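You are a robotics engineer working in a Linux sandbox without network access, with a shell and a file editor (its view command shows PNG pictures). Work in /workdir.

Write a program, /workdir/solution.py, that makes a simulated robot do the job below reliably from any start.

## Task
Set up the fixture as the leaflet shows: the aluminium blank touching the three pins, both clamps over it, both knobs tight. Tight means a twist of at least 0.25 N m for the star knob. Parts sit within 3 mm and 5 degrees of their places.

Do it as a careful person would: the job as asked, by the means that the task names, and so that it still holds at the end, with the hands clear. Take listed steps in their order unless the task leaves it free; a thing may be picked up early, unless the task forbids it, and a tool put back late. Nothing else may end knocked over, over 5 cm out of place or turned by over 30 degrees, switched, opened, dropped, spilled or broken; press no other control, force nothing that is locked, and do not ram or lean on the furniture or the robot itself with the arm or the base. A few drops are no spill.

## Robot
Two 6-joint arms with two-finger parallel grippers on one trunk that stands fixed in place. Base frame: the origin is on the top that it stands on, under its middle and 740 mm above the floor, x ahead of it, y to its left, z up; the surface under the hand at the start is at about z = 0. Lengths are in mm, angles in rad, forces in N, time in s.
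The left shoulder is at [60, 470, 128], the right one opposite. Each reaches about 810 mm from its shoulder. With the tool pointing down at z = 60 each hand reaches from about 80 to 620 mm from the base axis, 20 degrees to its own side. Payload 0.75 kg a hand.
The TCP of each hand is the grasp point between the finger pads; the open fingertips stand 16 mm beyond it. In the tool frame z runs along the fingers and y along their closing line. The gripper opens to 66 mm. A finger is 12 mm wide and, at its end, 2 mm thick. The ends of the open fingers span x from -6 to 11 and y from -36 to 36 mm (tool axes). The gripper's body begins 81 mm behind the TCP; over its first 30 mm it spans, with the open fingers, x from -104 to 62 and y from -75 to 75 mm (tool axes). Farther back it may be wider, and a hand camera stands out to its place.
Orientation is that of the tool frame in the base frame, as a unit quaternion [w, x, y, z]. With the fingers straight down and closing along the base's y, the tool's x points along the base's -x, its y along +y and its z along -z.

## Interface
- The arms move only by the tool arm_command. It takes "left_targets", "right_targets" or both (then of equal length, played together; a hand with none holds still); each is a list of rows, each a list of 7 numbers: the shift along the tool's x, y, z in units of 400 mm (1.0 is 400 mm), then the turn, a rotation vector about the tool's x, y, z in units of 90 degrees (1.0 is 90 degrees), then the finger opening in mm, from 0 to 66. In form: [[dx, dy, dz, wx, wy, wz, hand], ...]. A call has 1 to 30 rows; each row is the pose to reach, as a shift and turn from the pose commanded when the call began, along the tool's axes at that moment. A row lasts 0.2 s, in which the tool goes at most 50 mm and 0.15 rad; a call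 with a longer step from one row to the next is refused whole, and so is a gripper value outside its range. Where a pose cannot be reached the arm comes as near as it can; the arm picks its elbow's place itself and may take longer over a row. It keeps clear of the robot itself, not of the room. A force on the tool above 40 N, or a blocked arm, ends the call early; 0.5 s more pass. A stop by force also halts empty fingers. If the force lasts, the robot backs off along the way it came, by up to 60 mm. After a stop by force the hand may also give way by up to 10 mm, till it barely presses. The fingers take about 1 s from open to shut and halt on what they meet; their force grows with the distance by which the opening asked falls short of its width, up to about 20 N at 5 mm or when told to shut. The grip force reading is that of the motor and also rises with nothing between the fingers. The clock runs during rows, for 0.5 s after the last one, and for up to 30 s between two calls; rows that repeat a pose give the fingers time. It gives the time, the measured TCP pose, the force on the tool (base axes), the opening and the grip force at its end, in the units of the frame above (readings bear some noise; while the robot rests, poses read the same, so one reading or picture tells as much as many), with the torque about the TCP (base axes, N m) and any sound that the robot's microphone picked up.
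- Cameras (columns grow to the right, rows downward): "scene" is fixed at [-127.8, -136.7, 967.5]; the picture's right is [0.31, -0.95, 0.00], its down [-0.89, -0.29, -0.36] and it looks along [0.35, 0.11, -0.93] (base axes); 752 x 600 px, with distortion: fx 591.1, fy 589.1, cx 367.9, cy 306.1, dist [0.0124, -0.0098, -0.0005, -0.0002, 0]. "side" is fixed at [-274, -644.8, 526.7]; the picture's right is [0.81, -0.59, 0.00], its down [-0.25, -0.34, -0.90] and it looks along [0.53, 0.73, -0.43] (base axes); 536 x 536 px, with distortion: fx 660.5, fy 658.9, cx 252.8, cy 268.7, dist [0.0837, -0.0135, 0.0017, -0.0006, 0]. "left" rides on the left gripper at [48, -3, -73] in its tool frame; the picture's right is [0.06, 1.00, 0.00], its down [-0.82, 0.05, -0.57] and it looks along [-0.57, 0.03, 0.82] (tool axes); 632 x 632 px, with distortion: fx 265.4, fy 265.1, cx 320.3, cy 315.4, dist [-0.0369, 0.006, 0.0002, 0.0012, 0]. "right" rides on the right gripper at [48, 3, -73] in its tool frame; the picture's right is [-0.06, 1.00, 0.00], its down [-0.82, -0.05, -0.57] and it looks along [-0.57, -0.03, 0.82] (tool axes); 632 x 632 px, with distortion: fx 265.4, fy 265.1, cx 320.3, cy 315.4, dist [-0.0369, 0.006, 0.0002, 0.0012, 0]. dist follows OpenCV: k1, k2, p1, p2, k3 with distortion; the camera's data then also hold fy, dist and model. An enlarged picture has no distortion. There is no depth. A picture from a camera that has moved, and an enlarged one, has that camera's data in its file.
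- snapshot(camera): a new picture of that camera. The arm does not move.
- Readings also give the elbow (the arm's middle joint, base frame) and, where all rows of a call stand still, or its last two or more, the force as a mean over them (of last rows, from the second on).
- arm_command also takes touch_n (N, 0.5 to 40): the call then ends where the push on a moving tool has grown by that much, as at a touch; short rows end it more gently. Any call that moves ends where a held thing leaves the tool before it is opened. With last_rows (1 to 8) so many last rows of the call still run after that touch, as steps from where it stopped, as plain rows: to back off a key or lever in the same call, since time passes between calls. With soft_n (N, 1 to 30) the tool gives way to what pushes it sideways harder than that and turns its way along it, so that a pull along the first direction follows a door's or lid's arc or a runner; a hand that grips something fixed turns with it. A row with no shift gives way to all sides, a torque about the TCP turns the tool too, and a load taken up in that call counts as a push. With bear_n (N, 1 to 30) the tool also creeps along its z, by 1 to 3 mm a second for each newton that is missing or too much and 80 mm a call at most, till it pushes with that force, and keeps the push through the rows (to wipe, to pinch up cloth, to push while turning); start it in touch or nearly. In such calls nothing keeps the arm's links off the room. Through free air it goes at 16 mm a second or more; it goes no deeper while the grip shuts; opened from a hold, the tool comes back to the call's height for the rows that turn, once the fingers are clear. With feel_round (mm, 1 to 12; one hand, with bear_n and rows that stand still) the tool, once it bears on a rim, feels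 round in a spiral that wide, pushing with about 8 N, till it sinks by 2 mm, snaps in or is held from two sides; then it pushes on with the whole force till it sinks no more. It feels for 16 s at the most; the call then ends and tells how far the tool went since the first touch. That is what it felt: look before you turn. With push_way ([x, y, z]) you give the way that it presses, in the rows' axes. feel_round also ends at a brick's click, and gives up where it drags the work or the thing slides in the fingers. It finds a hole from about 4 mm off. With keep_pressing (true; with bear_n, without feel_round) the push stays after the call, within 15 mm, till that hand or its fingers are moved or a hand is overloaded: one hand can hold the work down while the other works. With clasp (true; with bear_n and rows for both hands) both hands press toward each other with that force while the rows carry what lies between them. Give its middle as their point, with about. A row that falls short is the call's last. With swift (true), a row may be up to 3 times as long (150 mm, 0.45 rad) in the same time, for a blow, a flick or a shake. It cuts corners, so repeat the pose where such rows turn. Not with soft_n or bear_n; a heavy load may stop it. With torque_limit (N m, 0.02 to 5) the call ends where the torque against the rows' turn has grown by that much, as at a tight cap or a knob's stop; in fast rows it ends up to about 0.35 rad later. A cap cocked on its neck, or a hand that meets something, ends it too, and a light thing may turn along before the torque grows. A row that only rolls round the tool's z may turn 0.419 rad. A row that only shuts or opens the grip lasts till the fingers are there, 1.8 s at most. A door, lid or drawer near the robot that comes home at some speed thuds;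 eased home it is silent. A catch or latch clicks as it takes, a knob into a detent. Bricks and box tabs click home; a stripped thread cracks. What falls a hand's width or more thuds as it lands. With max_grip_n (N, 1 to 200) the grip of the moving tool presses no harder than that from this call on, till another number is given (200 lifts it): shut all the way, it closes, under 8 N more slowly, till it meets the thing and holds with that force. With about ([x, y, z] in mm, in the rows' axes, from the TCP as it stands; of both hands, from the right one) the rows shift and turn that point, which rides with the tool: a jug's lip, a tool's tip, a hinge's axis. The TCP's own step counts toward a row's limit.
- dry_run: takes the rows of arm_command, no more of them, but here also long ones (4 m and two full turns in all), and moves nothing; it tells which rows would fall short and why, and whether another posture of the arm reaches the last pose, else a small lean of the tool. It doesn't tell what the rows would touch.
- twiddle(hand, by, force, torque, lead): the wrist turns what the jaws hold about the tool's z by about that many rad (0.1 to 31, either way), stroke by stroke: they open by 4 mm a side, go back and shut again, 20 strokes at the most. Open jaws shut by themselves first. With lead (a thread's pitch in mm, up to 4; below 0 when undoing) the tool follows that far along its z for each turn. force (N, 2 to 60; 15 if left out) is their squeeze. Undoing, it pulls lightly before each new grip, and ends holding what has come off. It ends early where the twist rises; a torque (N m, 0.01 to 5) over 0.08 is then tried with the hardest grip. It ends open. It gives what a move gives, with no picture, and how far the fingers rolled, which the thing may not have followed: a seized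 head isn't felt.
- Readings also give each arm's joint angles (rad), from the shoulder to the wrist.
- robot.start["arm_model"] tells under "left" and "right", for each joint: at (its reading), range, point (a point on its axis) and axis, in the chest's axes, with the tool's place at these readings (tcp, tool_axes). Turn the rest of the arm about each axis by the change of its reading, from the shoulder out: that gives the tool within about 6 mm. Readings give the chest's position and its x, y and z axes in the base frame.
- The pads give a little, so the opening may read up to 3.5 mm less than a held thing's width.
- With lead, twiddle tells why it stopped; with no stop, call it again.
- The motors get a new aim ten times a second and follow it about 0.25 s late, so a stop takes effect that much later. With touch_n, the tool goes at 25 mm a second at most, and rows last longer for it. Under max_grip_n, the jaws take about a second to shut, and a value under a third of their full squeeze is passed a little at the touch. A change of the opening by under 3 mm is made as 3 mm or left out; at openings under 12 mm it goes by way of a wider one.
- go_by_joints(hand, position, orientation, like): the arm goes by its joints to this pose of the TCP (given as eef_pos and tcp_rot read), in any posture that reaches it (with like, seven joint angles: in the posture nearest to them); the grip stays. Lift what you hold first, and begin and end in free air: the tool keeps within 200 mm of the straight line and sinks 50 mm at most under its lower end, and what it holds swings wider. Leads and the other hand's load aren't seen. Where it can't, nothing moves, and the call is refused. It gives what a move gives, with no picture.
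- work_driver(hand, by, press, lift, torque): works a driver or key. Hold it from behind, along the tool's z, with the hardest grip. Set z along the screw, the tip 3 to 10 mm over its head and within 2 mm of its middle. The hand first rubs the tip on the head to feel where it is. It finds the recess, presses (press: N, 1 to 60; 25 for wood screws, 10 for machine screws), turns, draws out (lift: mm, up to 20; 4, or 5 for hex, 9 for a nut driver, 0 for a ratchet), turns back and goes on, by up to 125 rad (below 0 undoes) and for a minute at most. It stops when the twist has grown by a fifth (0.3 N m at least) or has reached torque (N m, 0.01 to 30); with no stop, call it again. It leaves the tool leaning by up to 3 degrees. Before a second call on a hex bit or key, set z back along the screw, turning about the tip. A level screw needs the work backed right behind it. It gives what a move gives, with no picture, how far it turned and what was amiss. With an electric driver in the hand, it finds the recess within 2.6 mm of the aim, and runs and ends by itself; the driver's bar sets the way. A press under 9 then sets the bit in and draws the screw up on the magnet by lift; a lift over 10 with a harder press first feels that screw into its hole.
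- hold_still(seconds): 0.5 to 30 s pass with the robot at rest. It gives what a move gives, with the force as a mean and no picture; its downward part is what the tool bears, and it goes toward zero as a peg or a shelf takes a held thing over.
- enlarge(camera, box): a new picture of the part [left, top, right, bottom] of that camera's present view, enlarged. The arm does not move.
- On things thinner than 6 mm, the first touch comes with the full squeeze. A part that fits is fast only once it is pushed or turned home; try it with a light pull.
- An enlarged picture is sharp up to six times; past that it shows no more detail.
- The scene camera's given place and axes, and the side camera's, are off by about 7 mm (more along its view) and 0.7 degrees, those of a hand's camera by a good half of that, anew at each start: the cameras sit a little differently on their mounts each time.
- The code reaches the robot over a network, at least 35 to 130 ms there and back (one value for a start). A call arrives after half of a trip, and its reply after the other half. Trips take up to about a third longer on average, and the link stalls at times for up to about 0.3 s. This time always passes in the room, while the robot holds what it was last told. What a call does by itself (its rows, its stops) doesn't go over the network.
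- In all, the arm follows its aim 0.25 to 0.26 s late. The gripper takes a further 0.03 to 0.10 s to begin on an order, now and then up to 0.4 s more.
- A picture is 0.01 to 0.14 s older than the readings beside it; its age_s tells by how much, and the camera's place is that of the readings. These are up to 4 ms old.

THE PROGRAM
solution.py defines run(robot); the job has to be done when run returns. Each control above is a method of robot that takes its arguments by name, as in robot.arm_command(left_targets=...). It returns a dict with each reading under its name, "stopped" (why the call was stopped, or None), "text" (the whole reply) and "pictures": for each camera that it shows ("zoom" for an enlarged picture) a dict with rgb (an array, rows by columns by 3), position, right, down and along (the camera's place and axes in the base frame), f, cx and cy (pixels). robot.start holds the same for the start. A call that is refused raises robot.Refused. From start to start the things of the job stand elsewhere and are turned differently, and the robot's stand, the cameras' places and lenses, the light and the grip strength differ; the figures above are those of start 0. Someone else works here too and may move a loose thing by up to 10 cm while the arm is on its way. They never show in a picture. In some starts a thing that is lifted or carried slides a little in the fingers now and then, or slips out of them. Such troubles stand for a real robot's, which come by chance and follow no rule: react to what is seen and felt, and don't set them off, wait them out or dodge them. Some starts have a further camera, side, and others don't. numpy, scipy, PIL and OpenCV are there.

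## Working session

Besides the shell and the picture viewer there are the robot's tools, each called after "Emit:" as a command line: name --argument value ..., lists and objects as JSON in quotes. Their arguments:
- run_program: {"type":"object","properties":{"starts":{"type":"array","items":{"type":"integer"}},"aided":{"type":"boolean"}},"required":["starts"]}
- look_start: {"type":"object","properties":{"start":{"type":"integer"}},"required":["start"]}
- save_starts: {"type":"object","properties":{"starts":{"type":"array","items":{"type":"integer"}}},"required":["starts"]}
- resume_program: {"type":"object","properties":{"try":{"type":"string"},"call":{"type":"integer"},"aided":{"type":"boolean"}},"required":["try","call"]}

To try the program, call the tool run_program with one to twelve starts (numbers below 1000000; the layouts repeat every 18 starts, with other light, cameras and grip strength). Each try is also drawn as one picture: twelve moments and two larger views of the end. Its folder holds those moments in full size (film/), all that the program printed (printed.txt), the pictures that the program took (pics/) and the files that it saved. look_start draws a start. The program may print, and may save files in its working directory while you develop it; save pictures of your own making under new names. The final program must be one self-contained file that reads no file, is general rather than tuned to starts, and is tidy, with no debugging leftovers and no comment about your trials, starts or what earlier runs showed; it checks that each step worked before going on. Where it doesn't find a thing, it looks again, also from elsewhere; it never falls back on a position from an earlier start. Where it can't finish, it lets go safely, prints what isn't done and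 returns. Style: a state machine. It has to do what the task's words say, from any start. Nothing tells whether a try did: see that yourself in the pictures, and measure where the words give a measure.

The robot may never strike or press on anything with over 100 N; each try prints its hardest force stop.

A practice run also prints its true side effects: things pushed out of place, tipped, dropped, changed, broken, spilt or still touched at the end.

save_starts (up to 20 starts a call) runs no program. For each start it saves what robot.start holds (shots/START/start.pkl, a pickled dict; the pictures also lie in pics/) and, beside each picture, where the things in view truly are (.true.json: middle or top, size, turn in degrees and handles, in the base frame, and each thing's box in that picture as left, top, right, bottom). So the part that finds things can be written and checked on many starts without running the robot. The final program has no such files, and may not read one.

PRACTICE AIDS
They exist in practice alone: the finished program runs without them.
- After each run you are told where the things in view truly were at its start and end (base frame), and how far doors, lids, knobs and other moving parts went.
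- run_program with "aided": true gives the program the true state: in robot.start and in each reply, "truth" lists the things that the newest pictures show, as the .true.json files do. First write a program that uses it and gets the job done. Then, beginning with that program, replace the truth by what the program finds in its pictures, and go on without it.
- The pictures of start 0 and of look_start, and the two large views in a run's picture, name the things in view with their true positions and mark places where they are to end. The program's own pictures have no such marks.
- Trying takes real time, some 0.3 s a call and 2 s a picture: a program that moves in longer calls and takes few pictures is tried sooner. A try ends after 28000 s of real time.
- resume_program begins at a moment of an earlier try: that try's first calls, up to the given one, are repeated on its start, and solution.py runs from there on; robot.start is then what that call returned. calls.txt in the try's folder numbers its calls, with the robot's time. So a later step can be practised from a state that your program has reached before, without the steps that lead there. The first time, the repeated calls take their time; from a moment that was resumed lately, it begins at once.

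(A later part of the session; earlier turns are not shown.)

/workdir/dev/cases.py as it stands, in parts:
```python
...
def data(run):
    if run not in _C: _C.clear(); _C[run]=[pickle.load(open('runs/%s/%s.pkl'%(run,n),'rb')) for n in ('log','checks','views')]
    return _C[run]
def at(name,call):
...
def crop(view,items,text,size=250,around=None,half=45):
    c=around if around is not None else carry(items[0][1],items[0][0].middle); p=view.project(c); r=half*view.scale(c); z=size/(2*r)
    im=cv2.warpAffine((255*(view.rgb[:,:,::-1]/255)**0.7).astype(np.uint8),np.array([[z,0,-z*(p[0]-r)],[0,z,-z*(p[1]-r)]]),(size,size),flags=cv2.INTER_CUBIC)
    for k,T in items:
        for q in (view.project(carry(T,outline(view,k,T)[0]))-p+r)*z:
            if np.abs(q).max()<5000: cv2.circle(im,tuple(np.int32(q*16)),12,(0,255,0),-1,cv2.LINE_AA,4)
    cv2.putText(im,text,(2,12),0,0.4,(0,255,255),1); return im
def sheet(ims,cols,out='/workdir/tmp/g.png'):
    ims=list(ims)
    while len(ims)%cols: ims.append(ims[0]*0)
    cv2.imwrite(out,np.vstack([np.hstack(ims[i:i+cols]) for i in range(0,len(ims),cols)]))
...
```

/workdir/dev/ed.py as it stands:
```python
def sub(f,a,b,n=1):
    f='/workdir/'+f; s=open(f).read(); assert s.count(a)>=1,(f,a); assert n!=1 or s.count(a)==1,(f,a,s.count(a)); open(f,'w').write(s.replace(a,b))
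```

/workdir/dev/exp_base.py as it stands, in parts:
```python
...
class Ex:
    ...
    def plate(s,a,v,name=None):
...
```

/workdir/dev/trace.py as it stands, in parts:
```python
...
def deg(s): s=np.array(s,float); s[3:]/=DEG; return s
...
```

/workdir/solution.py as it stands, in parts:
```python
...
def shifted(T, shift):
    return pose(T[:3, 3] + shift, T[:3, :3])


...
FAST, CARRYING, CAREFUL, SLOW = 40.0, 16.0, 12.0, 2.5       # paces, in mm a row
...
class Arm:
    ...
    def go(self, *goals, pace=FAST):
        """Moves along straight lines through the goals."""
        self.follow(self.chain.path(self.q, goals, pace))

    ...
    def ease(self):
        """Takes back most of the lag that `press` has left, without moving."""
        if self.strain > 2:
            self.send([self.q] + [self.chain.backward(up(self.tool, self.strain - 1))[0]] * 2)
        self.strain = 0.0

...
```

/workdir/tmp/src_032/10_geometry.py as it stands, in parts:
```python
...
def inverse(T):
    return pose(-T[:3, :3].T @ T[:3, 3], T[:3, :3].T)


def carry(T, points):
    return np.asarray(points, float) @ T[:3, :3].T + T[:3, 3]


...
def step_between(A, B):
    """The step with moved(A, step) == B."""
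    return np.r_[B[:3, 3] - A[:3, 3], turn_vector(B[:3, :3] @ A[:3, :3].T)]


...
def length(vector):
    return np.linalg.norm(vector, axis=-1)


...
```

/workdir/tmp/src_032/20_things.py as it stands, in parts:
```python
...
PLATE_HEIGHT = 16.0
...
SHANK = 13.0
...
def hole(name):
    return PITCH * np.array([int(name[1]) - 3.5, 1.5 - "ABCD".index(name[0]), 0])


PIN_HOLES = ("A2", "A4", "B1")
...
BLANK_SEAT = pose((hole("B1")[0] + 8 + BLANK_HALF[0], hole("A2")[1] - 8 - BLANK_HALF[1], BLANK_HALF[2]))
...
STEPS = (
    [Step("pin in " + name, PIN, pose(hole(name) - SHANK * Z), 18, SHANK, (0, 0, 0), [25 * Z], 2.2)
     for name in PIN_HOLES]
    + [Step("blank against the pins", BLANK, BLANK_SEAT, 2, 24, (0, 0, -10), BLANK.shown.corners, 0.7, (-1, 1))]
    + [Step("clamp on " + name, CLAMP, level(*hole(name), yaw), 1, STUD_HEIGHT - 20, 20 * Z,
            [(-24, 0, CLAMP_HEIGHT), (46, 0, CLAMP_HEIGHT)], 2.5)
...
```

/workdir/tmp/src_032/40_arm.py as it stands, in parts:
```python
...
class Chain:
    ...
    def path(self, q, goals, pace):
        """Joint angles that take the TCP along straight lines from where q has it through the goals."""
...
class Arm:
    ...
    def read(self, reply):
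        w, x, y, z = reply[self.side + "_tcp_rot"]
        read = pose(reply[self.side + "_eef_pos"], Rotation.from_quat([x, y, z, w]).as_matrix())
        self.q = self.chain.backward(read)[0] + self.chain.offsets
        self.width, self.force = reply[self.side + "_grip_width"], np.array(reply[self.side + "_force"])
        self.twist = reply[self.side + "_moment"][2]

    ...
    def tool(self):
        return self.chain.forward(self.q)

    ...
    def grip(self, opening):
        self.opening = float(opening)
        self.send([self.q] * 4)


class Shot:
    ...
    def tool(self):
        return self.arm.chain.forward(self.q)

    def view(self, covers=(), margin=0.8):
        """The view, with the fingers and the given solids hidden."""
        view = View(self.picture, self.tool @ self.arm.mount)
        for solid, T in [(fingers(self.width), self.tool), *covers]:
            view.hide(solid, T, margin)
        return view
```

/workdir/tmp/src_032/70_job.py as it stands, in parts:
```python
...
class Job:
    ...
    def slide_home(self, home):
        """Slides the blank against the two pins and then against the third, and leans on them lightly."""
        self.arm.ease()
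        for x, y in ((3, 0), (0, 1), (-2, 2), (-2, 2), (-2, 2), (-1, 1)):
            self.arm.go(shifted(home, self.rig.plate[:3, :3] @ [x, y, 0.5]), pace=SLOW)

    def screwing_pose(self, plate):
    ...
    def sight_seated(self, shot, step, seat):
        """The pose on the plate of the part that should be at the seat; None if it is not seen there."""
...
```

```bash
cd /workdir && cat dev/cases.py dev/trace.py && ls runs/032_start316 && grep -n -i -A40 'blank' runs/032_start316/out.txt | head -90
```

```text
# exec'd helper: at(run,call) restores the job as it was at that picture and gives (J, shot, view record)
import sys, os, glob, pickle, shutil, time
os.chdir('/workdir'); SRC=os.environ.get('SRC','src')
exec(compile(''.join(open(f).read()+'\n\n' for f in sorted(glob.glob(SRC+'/*.py'))+['dev/trace.py']),'lib','exec'))
def P(*a): pass
def note(*a,**k): pass
np.set_printoptions(precision=2,suppress=True,linewidth=170)
KINDS={v:k for k,v in NAMES.items()}
class Fake:
    class Refused(Exception): pass
    def dry_run(s,**k): return {'text':''}
_C={}
def data(run):
    if run not in _C: _C.clear(); _C[run]=[pickle.load(open('runs/%s/%s.pkl'%(run,n),'rb')) for n in ('log','checks','views')]
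    return _C[run]
def at(name,call):
    global JOB
    run=name if 'start' in name else name.replace('_','_start'); L,C,V=data(run); LOG[:]=L
    _,state,blob=[c for c in C if c[0]<call][-1]; rec=Rec(Fake()); rec.start=_unpack(L[0][2]); J=Job(rec)
    u=_In(io.BytesIO(zlib.decompress(blob))); u.robot=rec; J.__dict__.update(u.load()); J.terrain.robot=Terrain(J.arms).robot; J.terrain.build(J.fixture()); JOB=J
    i=call
    while L[i][0]!='snapshot': i-=1
    side=L[i][1]['camera']; arm=[a for a in J.arms if a.side==side][0]; arm.read([l[2] for l in L[:i] if l[0]=='arm_command'][-1])
    s=Shot.__new__(Shot); s.arm,s.q,s.width=arm,arm.q,arm.width; s.picture={**_unpack(L[i][2])['pictures'][side],'_t':i}
    return J,s,([v for v in V if v['call']==call] or [None])[0]
def crop(view,items,text,size=250,around=None,half=45):
    c=around if around is not None else carry(items[0][1],items[0][0].middle); p=view.project(c); r=half*view.scale(c); z=size/(2*r)
    im=cv2.warpAffine((255*(view.rgb[:,:,::-1]/255)**0.7).astype(np.uint8),np.array([[z,0,-z*(p[0]-r)],[0,z,-z*(p[1]-r)]]),(size,size),flags=cv2.INTER_CUBIC)
    for k,T in items:
        for q in (view.project(carry(T,outline(view,k,T)[0]))-p+r)*z:
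            if np.abs(q).max()<5000: cv2.circle(im,tuple(np.int32(q*16)),12,(0,255,0),-1,cv2.LINE_AA,4)
    cv2.putText(im,text,(2,12),0,0.4,(0,255,255),1); return im
def sheet(ims,cols,out='/workdir/tmp/g.png'):
    ims=list(ims)
    while len(ims)%cols: ims.append(ims[0]*0)
    cv2.imwrite(out,np.vstack([np.hstack(ims[i:i+cols]) for i in range(0,len(ims),cols)]))
def brief(F,n=3): return [(f.rest,*np.round(f.place).astype(int).tolist(),round(float(f.score),2),f.floor) for f in F[:n]]
# ---- development tracing
import pickle, time as _time, traceback as _tb
np.set_printoptions(precision=1,suppress=True,linewidth=200)
LOG=[]; REPLAY=None; KEEP=True
def P(*a):
    with open('out.txt','a') as f: print('[%d]'%(len(LOG)-1),*a,file=f)
def deg(s): s=np.array(s,float); s[3:]/=DEG; return s
def _pack(r):
    if not r.get('pictures'): return r
    return {**r,'pictures':{k:{**p,'rgb':cv2.imencode('.png',np.asarray(p['rgb']))[1].tobytes()} for k,p in r['pictures'].items()}}
def _unpack(r):
    if not r.get('pictures'): return r
    return {**r,'pictures':{k:{**p,'rgb':cv2.imdecode(np.frombuffer(p['rgb'],np.uint8),1)} for k,p in r['pictures'].items()}}
class Rec:
    def __init__(s,r):
        s._r=r; s.Refused=r.Refused
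        if not LOG: s.start=r.start; LOG.append(('start',{},_pack(s.start)))
    def __getattr__(s,n):
        def g(**kw):
            try: r=getattr(s._r,n)(**kw)
            except s.Refused as e: LOG.append(('refused',kw,{})); raise
            LOG.append((n,kw,_pack(r) if n=='snapshot' else {**r,'pictures':{}}))
            if n=='snapshot':
                for p in r['pictures'].values(): p['_t']=len(LOG)-1
            if r.get('stopped'): P('STOPPED',r['stopped'][:110])
            if n=='dry_run' and 'fall short' in r['text']: P('dry',r['text'][:150].replace('\n',' '))
            if n=='arm_command' and 'out of reach' in r['text']: P('SHORT',r['text'][r['text'].index('out of reach'):][:160].replace('\n',' '))
            return r
        return g
import io, zlib
CHECKS=[]
class _Out(pickle.Pickler):
    def persistent_id(s,o):
        if isinstance(o,type) and globals().get(o.__name__) is o and o.__name__!='Rotation': return ('name',o.__name__)
        if isinstance(o,Rec): return ('robot',0)
        if isinstance(o,Kind): return ('name',NAMES[o].upper())
        if isinstance(o,Step): return ('step',STEPS.index(o))
        if isinstance(o,dict) and '_t' in o: return ('pic',o['_t'])
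        if isinstance(o,np.ndarray) and o.dtype==np.float32 and o.size>1e5: return ('none',0)
class _In(pickle.Unpickler):
    def persistent_load(s,p):
        k,v=p
        if k=='pic': return {**list(_unpack(LOG[v][2])['pictures'].values())[0],'_t':v}
        return globals()[v] if k=='name' else s.robot if k=='robot' else STEPS[v] if k=='step' else None
def checkpoint(job,name):
    f=io.BytesIO(); _Out(f).dump({**job.__dict__,'trouble':None}); CHECKS.append((len(LOG)-1,name,zlib.compress(f.getvalue(),1)))
def restore(robot,folder,call,name=None):
    LOG[:]=pickle.load(open('/workdir/runs/%s/log.pkl'%folder,'rb'))[:call+1]
    _,name,data=[c for c in pickle.load(open('/workdir/runs/%s/checks.pkl'%folder,'rb')) if c[0]==call and name in (None,c[1])][0]
    rec=Rec(robot); rec.start=_unpack(LOG[0][2]); job=Job(rec)
    u=_In(io.BytesIO(zlib.decompress(data))); u.robot=rec; job.__dict__.update(u.load())
    job.terrain.robot=Terrain(job.arms).robot
    if job.rig.plate is not None: job.terrain.build(job.fixture())
    def first(): del job.survey; return State[name.upper()]
    job.survey=first
    return job
NAMES={PIN:'pin',BLANK:'blank',CLAMP:'clamp',KNOB:'knob',PLATE:'plate'}
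def note(view,items,name,zoom=1.3):
    im=(255*(view.rgb[:,:,::-1]/255)**0.75).astype(np.uint8)
    im=cv2.resize(im,None,fx=zoom,fy=zoom,interpolation=cv2.INTER_CUBIC)
    for k,T in items:
        for p in (view.project(carry(T,outline(view,k,T)[0]))+0.5)*zoom-0.5:
            if np.abs(p).max()<5000: cv2.circle(im,tuple(np.int32(p*16)),11,(0,255,0),-1,cv2.LINE_AA,4)
    cv2.imwrite('n%04d_%s.jpg'%(len(LOG)-1,name),im[:int(im.shape[0]*0.7)])
def wrap_method(cls,name,after):
    f=getattr(cls,name)
    def g(self,*a,**k):
        n=len(LOG); r=f(self,*a,**k); after(self,r,len(LOG)-n,*a,**k); return r
    setattr(cls,name,g)
def _state(name):
    f=getattr(Job,name)
    def g(self):
        t=[l[2]['time_s'] for l in LOG[-30:] if 'time_s' in l[2]]
        P('==',name.upper(),self.step.name if self.step else '',self.arm.side,'t=%d'%(t[-1] if t else 0))
        checkpoint(self,name)
        try: return f(self)
        except Exception as e: P('!!',type(e).__name__,str(e)[:150]); raise
    setattr(Job,name,g)
for _s in State:
    if _s is not State.DONE: _state(_s.name.lower())
def _parts(self,r,n,shot,kind,near=None,within=None):
    P(' parts',NAMES[kind],[(f.rest,*np.round(f.place).astype(int).tolist(),round(float(f.score),2),f.floor) for f in r if f.score>0.4][:4])
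    if near is not None: note(shot.view(),[(kind,f.pose) for f in r[:2]],'find')
    VIEWS.append(dict(call=len(LOG)-1,shot=_shot(shot),kind=NAMES[kind],near=near,within=within,plate=self.rig.plate,done={s.name:T for s,T in self.done.items()}))
VIEWS=[]
def _shot(shot): return dict(index=shot.picture['_t'],side=shot.arm.side,tool=shot.tool,mount=shot.arm.mount,width=shot.width)
wrap_method(Job,'loose_parts',_parts)
_fit=fit; FITS=[]
def fit(view,kind,start,*a,**k):
    r=_fit(view,kind,start,*a,**k); FITS[:]=[f for f in FITS[-30:] if f[0] is view]+[(view,kind,start,r)]; return r
def _load(self,r,n,shot):
    view,kind,start,seen=([f for f in FITS if f[3].pose is self.held] or FITS[:1])[-1]
    P(' load %.2f'%seen.score if r else ' !! load unseen',deg(step_between(start,seen.pose)),'vs plan',deg(step_between(self.plan.grip.held,seen.pose)),'w',shot.width); note(view,[(kind,seen.pose)],'load')
wrap_method(Job,'sight_load',_load)
def _seated(self,r,n,shot,step,seat):
    view,kind,start,seen=max(FITS[-6:],key=lambda f:f[3].matched()) if step.kind is KNOB else FITS[-1]
    P(' seated',step.name,'%.2f'%seen.score,'share %.2f'%coloured_share(view,kind,seen.pose,is_red if kind is KNOB else kind.shade),deg(step_between(start,seen.pose)),'z %.1f'%(r[2,3] if r is not None else 0),None if r is None else step.sits_well(seat,r)); note(view,[(kind,seen.pose)],'seated_'+NAMES[kind])
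wrap_method(Job,'sight_seated',_seated)
_sp=Rig.see_plate
def _see_plate(self,arm,seen):
    P(' plate %.2f'%seen.score,seen.count,deg(step_between(self.plate,seen.pose)) if self.plate is not None else seen.pose[:3,3]); _sp(self,arm,seen)
Rig.see_plate=_see_plate
wrap_method(Job,'sight_plate',lambda self,r,n,*a:r is None and P(' no plate'))
wrap_method(Rig,'see_fingers',lambda self,r,n,*a:P(' fingers',r))
wrap_method(Arm,'press',lambda self,r,n,goal,tip=PINCH,**k:P(' press',n,carry(self.tool,tip)-carry(goal,tip),'strain %.1f'%self.strain,'F',self.force))
wrap_method(Arm,'settle',lambda self,r,n,goal,tip=PINCH,within=0:P(' settle',n,carry(self.tool,tip)-carry(goal,tip)))
wrap_method(Arm,'roll',lambda self,r,n,angle,**k:P(' roll %.2f -> %.2f twist %.2f w %.1f'%(angle,self.q[5],self.twist,self.width),self.force))
def _plan(self,r,n,*a):
    global LASTFIND; LASTFIND=a[1]
    if r: P(' plan',r.arm.side,'direct' if r.direct else 'relay','w',r.grip.width,'o',r.opening,'c',r.grip.cost,'tilt %d'%(angle_between(r.goal[:3,2],-Z)/DEG),'at',r.goal[:3,3],'q',r.arm.chain.backward(r.goal)[0],'effort %.1f'%self.effort(r.arm,r.goal,r.opening))
wrap_method(Planner,'grasp',_plan)
wrap_method(Planner,'route',lambda self,r,n,arm,goal,load:len(load) and P(' route',np.array([T[:3,3] for T in r[::2]]).round().astype(int).tolist()))
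wrap_method(Planner,'put_down',lambda self,r,n,*a:P(' put down',None if r is None else (r[:3,3],r[2,:3])))
def _map(self,r,n):
    t=self.terrain; cv2.imwrite('map%04d.png'%len(LOG),np.dstack([np.clip(t.firm[2]+40,0,255),np.clip(t.loose[2]+40,0,255),np.clip(t.loose[2]+40,0,255)])[::-1,::-1].astype(np.uint8))
wrap_method(Job,'map_survey',_map)
def run(robot):
    global JOB
    t0=_time.process_time()
    try: JOB=restore(robot,*REPLAY) if REPLAY else Job(Rec(robot)); JOB.run()
    except Exception: P(_tb.format_exc())
    P('cpu %.0f'%(_time.process_time()-t0)); pickle.dump(LOG,open('log.pkl','wb')); pickle.dump(VIEWS,open('views.pkl','wb')); pickle.dump(CHECKS,open('checks.pkl','wb'))
calls.txt
checks.pkl
film
film.png
log.pkl
map0019.png
map0029.png
map0040.png
n0044_find.jpg
n0048_find.jpg
n0063_load.jpg
n0066_load.jpg
n0069_load.jpg
n0091_seated_pin.jpg
n0095_find.jpg
n0099_find.jpg
n0112_load.jpg
n0115_load.jpg
n0119_load.jpg
n0138_seated_pin.jpg
n0145_find.jpg
n0150_find.jpg
n0164_load.jpg
n0167_load.jpg
n0180_find.jpg
n0185_find.jpg
n0200_load.jpg
n0203_load.jpg
n0205_load.jpg
n0219_seated_pin.jpg
n0224_find.jpg
n0228_find.jpg
n0243_load.jpg
n0246_load.jpg
n0249_load.jpg
n0280_seated_blank.jpg
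n0286_find.jpg
n0290_find.jpg
n0305_load.jpg
n0309_load.jpg
n0315_load.jpg
n0340_seated_clamp.jpg
n0344_find.jpg
n0348_find.jpg
n0363_load.jpg
n0368_load.jpg
n0374_load.jpg
n0399_seated_clamp.jpg
n0403_find.jpg
n0407_find.jpg
n0421_load.jpg
n0425_load.jpg
n0427_load.jpg
n0441_seated_knob.jpg
n0519_seated_knob.jpg
n0523_find.jpg
n0527_find.jpg
n0543_load.jpg
n0547_load.jpg
n0549_load.jpg
n0566_seated_knob.jpg
n0628_seated_knob.jpg
n0631_seated_blank.jpg
n0631_seated_clamp.jpg
n0631_seated_knob.jpg
n0631_seated_pin.jpg
out.txt
pics
printed.txt
solution.py
views.pkl
120:[219] == LOCATE blank against the pins right t=348
121:[219]  parts blank [('upright', 408, 213, 20, 0.93, 0.0)]
122:[219]  parts blank [('upright', 407, 212, 19, 0.98, 0.0)]
123:[219]  parts blank [('upright', 407, 212, 20, 0.88, 0.0)]
124:[219]  parts blank []
125:[219]  parts blank [('upright', 408, 212, 20, 0.87, 0.0)]
126:[219]  parts blank []
127:[219]  parts blank []
128:[219]  parts blank []
129:[224]  parts blank [('upright', 407, 213, 19, 0.98, 0.0)]
130:[224] == GRASP blank against the pins left t=360
131-[225]  plan left direct w 52 o 66.0 c 0 tilt 15 at [407.4 212.1  25.3] q [ 0.6  0.3  1.9 -0.3  0.8  1. ] effort 0.4
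132:[228]  parts blank [('upright', 407, 213, 20, 0.99, 0.0)]
133-[229]  settle 1 [-0.   0.4 -0.9]
134-[240]  press 11 [-0.  -0.2 -1.1] strain 0.0 F [ 0.7 -1.   2.1]
135-[240]  settle 0 [-0.  -0.2 -0.1]
136-[243]  load 0.96 [ 0.   0.  -0.4 -0.1 -0.2 -0.2] vs plan [-0.   0.  -0.8 -0.1 -0.3 -0.2] w 51.6
137:[243] == SEAT blank against the pins left t=386
138-[244]  route [[404, 214, 43], [393, 159, 43], [383, 104, 59], [372, 50, 61], [361, -5, 107], [351, -60, 83]]
139-[246]  load 0.99 [ 0.1  0.  -0.1 -0.1  0.1  0. ] vs plan [ 0.   0.  -0.9 -0.2 -0.2 -0.2] w 51.6
140-[246]  plate 0.92 180 [ 0.   0.9  0.3  0.1 -0.2  0. ]
141-[248]  settle 2 [-0.2  0.1  0.5]
142-[249]  load 0.99 [-0.  0.  0.  0. -0. -0.] vs plan [-0.   0.  -0.9 -0.1 -0.2 -0.2] w 51.6
143-[249]  plate 0.84 179 [ 0.1  1.1  0.2 -0.   0.1 -0. ]
144-[254]  settle 5 [-0.5  0.2 -0.6]
145-[258]  press 4 [-0.4  1.2 -4.7] strain 0.0 F [  8.2 -14.8  -3.7]
146-[270]  press 12 [-0.2  0.1 -0.4] strain 4.8 F [-6.8 12.1 -2.6]
147:[279] == VERIFY blank against the pins left t=435
148-[280]  plate 0.94 340 [ 0.5 -0.3  0.2  0.  -0.   0.1]
149:[280]  seated blank against the pins 0.99 share 1.00 [-0.5  0.4 -0.5 -0.1 -0.  -0.2] z 9.5 True
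150:[280] == NEXT blank against the pins left t=435
151-[280] == LOCATE clamp on D3 left t=435
152-[280]  parts clamp []
153-[280]  parts clamp []
154-[280]  parts clamp []
155-[280]  parts clamp []
156-[280]  parts clamp [('upright', 430, -238, 7, 0.91, 0.0), ('upright', 149, -236, 7, 0.8, 0.0)]
157-[280]  parts clamp [('upright', 430, -238, 7, 0.92, 0.0)]
158-[280]  parts clamp [('upright', 429, -238, 7, 0.91, 0.0), ('upright', 149, -236, 7, 0.86, 0.0)]
159-[280]  parts clamp [('upright', 150, -235, 6, 0.89, 0.0)]
160-[286]  parts clamp [('upright', 431, -237, 7, 0.93, 0.0)]
161-[286] == GRASP clamp on D3 right t=452
162-[287]  plan right direct w 24 o 46 c 0 tilt 18 at [ 430.1 -237.7   29.9] q [ 0.5  0.3  1.8  0.3  0.8 -1.3] effort 1.1
163-[290]  parts clamp [('upright', 430, -237, 7, 0.96, 0.0)]
164-[292]  settle 2 [ 0.2 -0.5  0.5]
165-[302]  press 10 [-0.3 -0.5  0.1] strain 0.0 F [1.3 0.1 2.9]
166-[302]  settle 0 [-0.3 -0.5  1.1]
167-[305]  load 0.99 [ 0.1 -0.  -1.   0.3 -0.8 -0.2] vs plan [ 0.2 -0.   0.   0.3 -0.7 -0.2] w 23.7
168-[305] == SEAT clamp on D3 right t=478
169-[306]  route [[427, -239, 48], [424, -218, 49], [421, -197, 52], [418, -175, 66], [415, -154, 70], [412, -133, 71], [408, -111, 85], [405, -90, 107], [402, -69, 119], [399, -47, 119]]
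170-[307]  route [[401, -47, 119], [399, -47, 99]]
171-[309]  load 0.99 [ 1.3  0.1 -0.1 -0.3  2.4  0.2] vs plan [ 1.4  0.1 -0.1 -0.1  1.7 -0. ] w 23.7
172-[309]  plate 0.90 373 [-0.2 -0.4  0.3  0.1  0.   0.1]
173-[314]  settle 5 [0.9 1.1 1.6]
174-[315]  load 1.00 [ 0.1  0.1 -0.1 -0.2  0.3 -0.1] vs plan [ 1.6  0.2 -0.2 -0.3  2.  -0.1] w 23.7
175-[315]  plate 0.91 366 [-0.3 -0.1  0.   0.  -0.   0. ]
176-[320]  settle 5 [ 0.5  0.2 -1.1]
177-[321]  press 1 [-0.4 -0.6 -1.3] strain 0.0 F [ 4.6  4.2 -4.8]
178-[336]  press 15 [0.5 0.7 3.3] strain 11.1 F [-5.4 -8.   4.7]
179-[339] == VERIFY clamp on D3 right t=525
180-[340]  plate 0.89 368 [ 0.2 -0.2  0.2  0.1 -0.1 -0.1]
181-[340]  seated clamp on D3 0.86 share 0.93 [-0.3 -0.3 -0.6 -0.2  0.4  0. ] z -0.6 True
182-[340] == NEXT clamp on D3 right t=525
183-[340] == LOCATE clamp on B6 right t=525
184-[344]  parts clamp [('upright', 150, -236, 6, 0.91, 0.0)]
185-[344] == GRASP clamp on B6 right t=532
186-[345]  plan right direct w 24 o 46 c 0 tilt 17 at [ 150.  -236.4   29.3] q [ 1.4 -0.2  2.6 -0.5  0.7  1.3] effort 1.3
187-[348]  parts clamp [('upright', 150, -236, 6, 0.92, 0.0)]
188-[350]  settle 2 [-0.4  0.7 -0.3]
189-[360]  press 10 [0.5 0.1 0.1] strain 0.0 F [1.8 0.2 2.2]
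190-[360]  settle 0 [0.5 0.1 1.1]
--
355:[631]  seated blank against the pins 0.99 share 0.99 [-0.6  0.8  0.1 -0.3 -0.2 -0.3] z 10.1 False
356-[631]  plate 0.96 379 [-0.  -0.1 -0.1  0.1 -0.   0. ]
357-[631]  seated clamp on D3 0.77 share 1.00 [-0.5  0.1  0.2  0.1  0.   0.6] z 0.2 True
358-[631]  plate 0.96 379 [-0.  -0.1 -0.1  0.1 -0.   0. ]
359-[631]  seated clamp on B6 0.96 share 1.00 [-1.   0.   0.6 -0.  -0.1  0. ] z 0.6 True
360-[631]  plate 0.96 379 [-0.  -0.1 -0.   0.1 -0.   0. ]
361-[631]  seated knob tight on D3 0.77 share 0.08 [ 0.1  0.1 -0.9 -0.1  0.1 -7.3] z 31.1 True
362-[631]  plate 0.96 379 [-0.  -0.1 -0.   0.1 -0.   0. ]
363-[631]  seated knob tight on B6 0.49 share 0.02 [ -0.2  -0.1  -0.6   0.    0.1 -12.1] z 31.4 True
364-[632] cpu 73
```

```bash
cd /workdir && cat > tmp/slide.py <<'EOF'
exec(open('/workdir/dev/cases.py').read())
import re
np.set_printoptions(precision=1,suppress=True,linewidth=220)
for run in sorted(glob.glob('runs/%s_start*'%sys.argv[1])):
    run=run.split('/')[1]; L,C,V=data(run)
    txt=open('runs/%s/out.txt'%run).read()
    for m in re.finditer(r'\[(\d+)\] == VERIFY blank',txt):
        call=int(m.group(1)); J,s,v=at(run,call+1)
        arm=J.arm; seat=J.left_at
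        if seat is None: continue
        seen=J.sight_seated(s,STEPS[3],seat)
        g=[]
        for n in PIN_HOLES:
            p=np.abs(carry(inverse(seen),hole(n)+10*Z)); g.append(p[0]-62 if n=='B1' else p[1]-34)
        P0=J.rig.plate; out=[]
        for i in range(call-9,call-1):
            arm.read(L[i][2]); out.append((carry(inverse(P0),arm.tool[:3,3]),P0[:3,:3].T@arm.force))
        ref=out[-1][0]
        print(run[-3:],'gap',np.array(g),' '.join('(%.1f %.1f|%d %d)'%(*(p-ref)[:2],*f[:2]) for p,f in out))
EOF
python3 tmp/slide.py '03[12]'
```

```text
301 gap [-0.2 -0.4 -0.5] (3.1 -4.1|9 4) (2.9 -4.2|12 6) (3.0 -3.7|-10 -5) (0.8 -0.0|9 3) (0.7 -0.1|14 3) (0.1 -0.3|7 0) (-0.1 -0.2|-4 -6) (0.0 0.0|-5 -6)
302 gap [-0.3 -0.4 -0.2] (5.0 -2.9|-3 -2) (5.5 -2.9|11 5) (3.6 -2.4|13 6) (0.7 -0.9|11 4) (0.4 -0.0|12 5) (0.1 -0.1|15 5) (0.2 0.0|10 2) (0.0 0.0|-2 -3)
303 gap [-0.3 -0.4 -0.4] (2.1 -3.0|0 0) (2.4 -2.9|1 0) (3.2 -2.7|-8 -5) (1.6 -0.1|3 0) (0.3 -0.3|10 3) (-0.2 -0.4|-2 -6) (-0.2 -0.2|0 -4) (0.0 0.0|-2 -5)
304 gap [-0.4 -0.3 -1.1] (2.4 -3.7|-1 -1) (2.2 -3.7|-5 -3) (2.3 -2.4|-7 -4) (2.6 -0.0|2 0) (0.1 0.1|8 2) (-0.1 -0.1|10 4) (-0.0 -0.1|0 -5) (0.0 0.0|5 -1)
305 gap [-0.3 -0.4 -0.6] (3.4 -3.0|8 4) (1.8 -3.9|8 3) (2.3 0.2|-10 -5) (1.3 0.1|11 4) (-0.0 -0.3|1 0) (-0.1 -0.1|-11 -6) (-0.2 -0.0|11 2) (0.0 0.0|-4 -5)
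306 gap [-0.4 -0.3 -0.6] (4.1 -4.0|0 0) (4.2 -3.9|0 0) (4.1 -3.5|6 -6) (2.3 -0.3|8 -8) (-0.0 -0.2|7 -6) (-0.2 -0.1|3 -3) (-0.1 -0.0|3 -3) (0.0 0.0|0 -1)
307 gap [-0.4 -0.3 -0.4] (2.7 -3.7|1 0) (2.0 -3.9|-5 -2) (2.5 -1.5|-6 -4) (3.0 -0.4|7 2) (0.5 0.0|11 3) (0.2 0.2|8 1) (0.1 0.2|7 0) (0.0 0.0|5 -1)
308 gap [-0.3 -0.3 -0.6] (5.0 -2.7|-4 -1) (5.0 -2.7|-7 -1) (5.1 -1.1|9 2) (3.2 -0.4|11 2) (-0.0 -0.1|16 2) (-0.0 -0.1|4 0) (-0.1 -0.1|-8 -4) (0.0 0.0|-9 -5)
309 gap [-0.4 -0.7 -1.2] (2.9 -3.3|-4 13) (3.3 -4.6|-6 17) (3.6 -1.3|4 -16) (1.3 -0.3|6 -17) (0.2 0.1|7 -21) (0.1 0.1|-1 9) (0.2 0.2|7 -19) (0.0 0.0|-1 8)
310 gap [-0.5 -0.3 -0.2] (4.0 -3.1|2 -1) (3.8 -3.0|0 0) (3.1 -2.6|8 -9) (1.0 -0.6|9 -10) (0.2 -0.2|9 -10) (0.2 -0.2|10 -10) (0.0 0.0|12 -12) (0.0 0.0|4 -4)
311 gap [-0.3 -0.2 -0.5] (3.5 -4.3|0 0) (3.6 -3.6|0 0) (4.0 -1.3|0 0) (3.7 -0.4|13 -8) (0.8 -0.1|14 -8) (0.8 -0.1|1 -2) (0.8 -0.1|5 -4) (0.0 0.0|-1 -1)
312 gap [-0.3 -0.2 -0.4] (3.5 -3.9|0 0) (3.2 -3.6|2 0) (2.3 -0.1|-5 -3) (1.8 0.0|2 0) (0.3 0.0|9 2) (0.2 0.0|10 4) (0.0 0.0|9 2) (0.0 0.0|2 -1)
313 gap [-0.5 -0.3 -1.5] (4.5 -3.1|0 1) (4.8 -3.3|0 0) (4.6 -1.1|7 -6) (3.0 -0.2|7 -7) (0.0 -0.1|4 -4) (-0.0 -0.0|-3 1) (-0.0 0.1|7 -9) (0.0 0.0|0 -1)
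314 gap [-0.6 -0.4 -1.2] (3.4 -3.7|0 -1) (3.6 -3.8|0 0) (3.3 -0.7|5 -10) (2.2 -0.3|5 -9) (0.4 0.0|8 -15) (0.1 0.0|9 -14) (-0.0 0.1|3 -4) (0.0 0.0|0 2)
315 gap [-0.5 -0.1 -0.5] (4.4 -2.8|0 -3) (3.9 -2.8|0 6) (3.7 -2.4|2 -10) (2.6 -0.2|1 -7) (1.3 0.0|3 -8) (0.1 -0.1|2 0) (-0.0 0.0|3 -9) (0.0 0.0|2 -2)
316 gap [-0.4 -0.2  0.6] (4.9 -3.3|13 2) (5.2 -3.1|11 2) (4.6 -3.9|-14 -4) (3.2 0.0|12 1) (0.6 -0.4|14 1) (0.1 -0.3|5 0) (-0.1 -0.1|11 0) (0.0 0.0|-5 -2)
317 gap [-0.2 -0.2 -0.4] (1.6 -4.3|-2 -2) (3.1 -3.4|-7 -5) (2.9 -0.3|-8 -5) (2.2 0.0|7 2) (0.2 0.1|11 4) (0.2 0.3|4 -1) (0.0 0.3|10 2) (0.0 0.0|1 -1)
318 gap [-0.1 -0.2 -0.4] (3.4 -3.0|8 4) (4.1 -2.6|5 1) (2.3 -2.0|1 1) (3.0 0.3|14 3) (-0.1 0.2|14 4) (-0.2 0.2|-6 -5) (-0.2 0.2|-6 -6) (0.0 0.0|-10 -7)
320 gap [-0.5 -0.5 -0. ] (4.5 -3.2|3 1) (3.5 -3.5|6 3) (3.2 -3.7|-14 -7) (2.5 -0.5|12 5) (0.1 -0.5|6 1) (-0.0 -0.5|14 4) (-0.1 -0.2|9 1) (0.0 0.0|8 1)
322 gap [-0.2 -0.4 -0.4] (3.7 -3.2|-4 -4) (4.7 -1.5|1 0) (2.8 -0.3|4 2) (2.3 -0.2|8 3) (0.2 0.0|10 5) (0.3 0.0|2 -2) (0.3 0.1|4 -2) (0.0 0.0|1 -5)
```

```bash
cd /workdir && cat > tmp/s2.py <<'EOF'
exec(open('/workdir/dev/cases.py').read())
np.set_printoptions(precision=1,suppress=True,linewidth=220)
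ims=[]
for run,call in (('032_start316',279),('032_start320',None),('032_start313',None)):
    import re
    txt=open('runs/%s/out.txt'%run).read()
    call=int(re.findall(r'\[(\d+)\] == VERIFY blank',txt)[-1])
    L,C,V=data(run); J,s,v=at(run,call+1); arm=J.arm; P0=J.rig.plate
    held=J.plan.grip.held
    for i in range(call-13,call+1):
        arm.read(L[i][2]); T=inverse(P0)@arm.tool@held
        print(i,carry(T,np.zeros(3)),deg(step_between(J.left_at,T)),'F',P0[:3,:3].T@arm.force,'w',arm.width, 'tool',(inverse(P0)@arm.tool)[:3,2])
    J,s,v=at(run,call+1)
    ims.append(crop(s.view(),[],run,size=560,around=carry(J.rig.plate,[-40,20,20]),half=60))
sheet(ims,3)
print([ (n,hole(n)) for n in PIN_HOLES],BLANK_SEAT,SHANK,PLATE_HEIGHT)
EOF
python3 tmp/s2.py
```

```text
266 [-8.3  7.8 14.9] [ 4.7 -3.2  4.9  0.4 -0.4 -0.1] F [-11.6  -3.3  -3.2] w 51.6 tool [-0.3  0.  -1. ]
267 [-10.5   7.8  15.1] [ 2.5 -3.2  5.1  0.4  0.2 -0.1] F [-3.3  0.9 -1.1] w 51.6 tool [-0.3  0.  -1. ]
268 [-9.   7.9 14. ] [ 4.  -3.1  4.   0.5 -0.1 -0.1] F [-7.3 -0.3 -1.2] w 51.6 tool [-0.3  0.  -1. ]
269 [-8.3  8.1 11. ] [ 4.7 -2.9  1.   0.4 -0.1 -0.1] F [ 5.3  1.3 -1.4] w 51.6 tool [-0.3  0.  -1. ]
270 [-9.2  7.8  9.5] [ 3.8 -3.2 -0.5  0.5 -0.5 -0.1] F [13.6  2.6 -2.6] w 51.6 tool [-0.3  0.  -1. ]
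271 [-8.9  7.9 11. ] [ 4.1 -3.1  1.   0.4 -0.6 -0.2] F [11.8  2.9 -4. ] w 51.6 tool [-0.2  0.  -1. ]
272 [-9.6  7.   9.5] [ 3.4 -4.  -0.5  0.1  0.1  0.2] F [-14.9  -4.3  -2.2] w 51.6 tool [-0.3  0.  -1. ]
273 [-10.9  11.   10.6] [ 2.1 -0.   0.6  0.2 -0.5 -0.3] F [12.3  1.6 -3.4] w 51.6 tool [-0.2  0.  -1. ]
274 [-13.6  10.6  10.3] [-0.6 -0.4  0.3  0.2 -0.3  0.1] F [14.6  1.5 -2.6] w 51.6 tool [-0.3  0.  -1. ]
275 [-14.1  10.7  10.3] [-1.1 -0.3  0.3  0.2 -0.1 -0.1] F [ 5.5 -0.6 -2.3] w 51.6 tool [-0.3  0.  -1. ]
276 [-14.3  10.9  10.3] [-1.3 -0.1  0.3  0.1 -0.2 -0.1] F [11.7 -0.9 -1.8] w 51.6 tool [-0.3  0.  -1. ]
277 [-14.2  10.9  10.2] [-1.2 -0.1  0.2  0.1 -0.2 -0.1] F [-5.6 -2.2 -2.6] w 51.6 tool [-0.3  0.  -1. ]
278 [-13.2  10.7   9.6] [-0.2 -0.3 -0.4  0.1 -0.5 -0.1] F [3.4 0.7 0.2] w 60.6 tool [-0.3  0.  -1. ]
279 [-14.9  18.7  56.7] [-1.9  7.7 46.7  0.3 -0.1 -0.9] F [ 0.3  0.5 -2.4] w 60.6 tool [-0.3  0.  -1. ]
256 [-9.8  8.7 27.3] [ 3.2 -2.3 17.3 -0.   0.7 -0.1] F [-0.4 -0.6 -0.4] w 51.7 tool [-0. -0. -1.]
257 [-10.4   8.4  24.8] [ 2.6 -2.6 14.8 -0.   0.7 -0.1] F [ 4.3  2.9 -1. ] w 51.7 tool [-0. -0. -1.]
258 [-11.    8.1  22.2] [ 2.  -2.9 12.2 -0.1  1.  -0.1] F [-1.3 -0.7 -0.4] w 51.7 tool [-0. -0. -1.]
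259 [-10.    8.8  17.1] [ 3.  -2.2  7.1  0.1  0.8 -0.1] F [-8.4 -4.4 -2.3] w 51.7 tool [-0.  0. -1.]
260 [-9.1  8.7 12.1] [ 3.9 -2.3  2.1 -0.1  0.8 -0.1] F [ 3.3  1.9 -2.7] w 51.7 tool [-0. -0. -1.]
261 [-10.1   8.5  10. ] [ 2.9 -2.5 -0.   0.1  0.7 -0. ] F [ 6.6  3.4 -1.9] w 51.7 tool [-0.  0. -1.]
262 [-10.4   8.2   9.7] [ 2.6 -2.8 -0.3 -0.1  0.8 -0.1] F [-14.4  -7.5  -0.9] w 51.7 tool [-0. -0. -1.]
263 [-11.   11.4  10.9] [ 2.   0.4  0.9 -0.2  0.6 -0.4] F [12.3  5.6 -4.8] w 51.7 tool [-0. -0. -1.]
264 [-13.5  11.4  11. ] [-0.5  0.4  1.  -0.2  0.7 -0.1] F [ 6.1  1.2 -1.4] w 51.7 tool [-0. -0. -1.]
265 [-13.5  11.3  10.7] [-0.5  0.3  0.7 -0.2  0.6 -0.1] F [14.6  4.2 -2.5] w 51.7 tool [-0. -0. -1.]
266 [-13.6  11.6  10.2] [-0.6  0.6  0.2 -0.3  0.6  0.1] F [10.   1.6 -0.9] w 51.7 tool [-0. -0. -1.]
267 [-13.5  11.9  10.2] [-0.5  0.9  0.2 -0.1  0.6 -0. ] F [ 9.   1.5 -4.5] w 51.7 tool [-0. -0. -1.]
268 [-18.8  16.3  10.2] [-5.8  5.3  0.2 -0.1  1.4 -0.4] F [-10.6  -5.2  -0.8] w 61.6 tool [-0. -0. -1.]
269 [-19.   17.8  56.8] [-6.   6.8 46.8  0.2  1.  -0.7] F [ 0.8  0.2 -3.8] w 61.6 tool [-0.  0. -1.]
286 [-7.7  8.4 25.9] [ 5.3 -2.6 15.9 -0.1  0.2 -0. ] F [ 0.8 -1.2 -0.5] w 51.7 tool [-0. -0. -1.]
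287 [-8.5  9.1 24.3] [ 4.5 -1.9 14.3  0.1  0.4 -0. ] F [-1.1  0.5 -0.7] w 51.7 tool [-0.  0. -1.]
288 [-7.6  7.8 19.9] [ 5.4 -3.2  9.9 -0.   0.3 -0.1] F [-0.9  1.7 -0.3] w 51.7 tool [-0. -0. -1.]
289 [-7.8  8.1 15.9] [ 5.2 -2.9  5.9 -0.   0.3 -0.1] F [ 1.  -0.  -0.6] w 51.7 tool [-0. -0. -1.]
290 [-8.2  8.6 11. ] [ 4.8 -2.4  1.   0.   0.3 -0.1] F [-0.9  1.5 -0.4] w 51.7 tool [-0.  0. -1.]
291 [-7.9  8.4 10. ] [ 5.1 -2.6  0.   0.   0.3 -0.1] F [ 0.3  0.4 -1.5] w 51.7 tool [-0.  0. -1.]
292 [-8.  10.6  9.7] [ 5.  -0.4 -0.3 -0.2 -0.  -0.2] F [ 7.3 -6.7 -2.8] w 51.7 tool [ 0. -0. -1.]
293 [-9.6 11.4 10.2] [ 3.4  0.4  0.2 -0.5 -0.3 -0.1] F [ 8.  -7.4 -3.1] w 51.7 tool [ 0. -0. -1.]
294 [-12.5  11.4  10.3] [ 0.5  0.4  0.3 -0.7 -0.5  0.1] F [ 4.9 -4.9  0.6] w 51.7 tool [ 0. -0. -1.]
295 [-12.6  11.6  10. ] [ 0.4  0.6 -0.  -0.5 -0.2 -0.1] F [-4.   1.6  2.2] w 51.7 tool [ 0. -0. -1.]
296 [-12.6  11.6   9.9] [ 0.4  0.6 -0.1 -0.5 -0.2 -0.1] F [ 8.  -9.4  1.9] w 51.7 tool [ 0. -0. -1.]
297 [-12.6  11.6  10. ] [ 0.4  0.6  0.  -0.5 -0.3 -0.1] F [-1.  -1.4 -0.2] w 51.7 tool [ 0. -0. -1.]
298 [-13.3  16.5  10.6] [-0.3  5.5  0.6  0.2  0.3 -0.3] F [ 0.8 -2.1 -2.4] w 61.9 tool [-0.  0. -1.]
299 [-15.   17.6  60.4] [-2.   6.6 50.4  0.6  0.5 -0.2] F [-0.6  1.5 -3.5] w 61.7 tool [-0.  0. -1.]
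[('A2', array([-45.,  45.,   0.])), ('A4', array([15., 45.,  0.])), ('B1', array([-75.,  15.,   0.]))] [[  1.   0.   0. -13.]
 [  0.   1.   0.  11.]
 [  0.   0.   1.  10.]
 [  0.   0.   0.   1.]] 13.0 16.0
```

View /workdir/tmp/g.png

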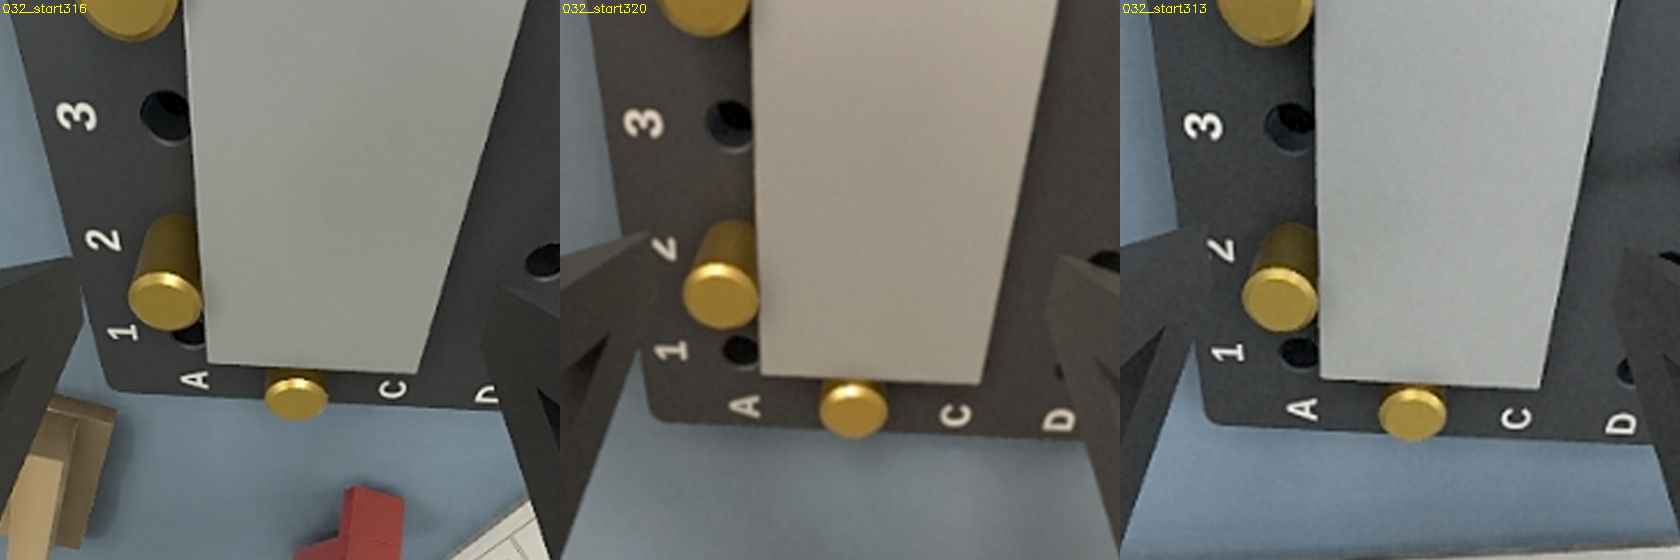

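```bash
cd /workdir && cat dev/ed.py && cat > tmp/s3.py <<'EOF'
exec(open('/workdir/dev/cases.py').read())
import re
out=[]
for run in sorted(glob.glob('runs/%s_start*'%sys.argv[1])):
    run=run.split('/')[1]
    if not os.path.exists('runs/%s/log.pkl'%run): continue
    L,C,V=data(run); txt=open('runs/%s/out.txt'%run).read()
    for m in re.finditer(r'\[(\d+)\] == VERIFY blank',txt):
        call=int(m.group(1)); J,s,v=at(run,call+1); seat=J.left_at; st=STEPS[3]
        T=J.sight_seated(s,st,seat)
        if T is None: continue
        misses=carry(T,st.probes)-carry(seat,st.probes)
        aside=misses[:,:2]-st.stops*np.clip(misses[:,:2]*st.stops,0,2)
        out.append('%s %.2f'%(run[-3:],length(aside).max()))
print(' | '.join(out))
EOF
python3 tmp/s3.py '03[12]'; python3 tmp/s3.py '028'
```

```text
def sub(f,a,b,n=1):
    f='/workdir/'+f; s=open(f).read(); assert s.count(a)>=1,(f,a); assert n!=1 or s.count(a)==1,(f,a,s.count(a)); open(f,'w').write(s.replace(a,b))
301 0.00 | 302 0.00 | 303 0.00 | 304 0.00 | 305 0.00 | 306 0.00 | 307 0.00 | 308 0.00 | 309 0.00 | 310 0.00 | 311 0.00 | 312 0.00 | 313 0.00 | 314 0.00 | 315 0.11 | 316 0.68 | 317 0.00 | 318 0.00 | 320 0.03 | 322 0.00
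200 0.01 | 201 0.00 | 202 0.00 | 203 0.00 | 204 0.00 | 205 0.00 | 206 0.00 | 207 0.00 | 208 0.00 | t80 0.00
```

```bash
cd /workdir && python3 - <<'EOF'
exec(open('dev/ed.py').read())
sub('src/70_job.py','''        self.arm.ease()
        for x, y in ((3, 0), (0, 1), (-2, 2), (-2, 2), (-2, 2), (-1, 1)):
            self.arm.go(shifted(home, self.rig.plate[:3, :3] @ [x, y, 0.5]), pace=SLOW)
''','''        arm, axes = self.arm, self.rig.plate[:3, :3]
        arm.ease()
        for x, y in ((3, 0), (0, 1), (-2, 2), (-2, 2), (-2, 2), (-1, 1)):
            arm.go(shifted(home, axes @ [x, y, 0.5]), pace=SLOW)
            beyond = np.clip((arm.tool - home)[:3, 3] @ axes, (-2, 0, 0), (0, 2, 0))
            home = shifted(home, axes @ beyond)
''')
sub('src/20_things.py','BLANK.shown.corners, 0.7, (-1, 1))','BLANK.shown.corners, 0.2, (-1, 1))')
EOF
cat dev/build.sh; dev/build.sh dev/trace.py; wc -l solution.py
```

```text
#!/bin/bash
cd /workdir; (for f in src/*.py "$@"; do cat $f; echo; echo; done) > solution.py
2040 solution.py
```

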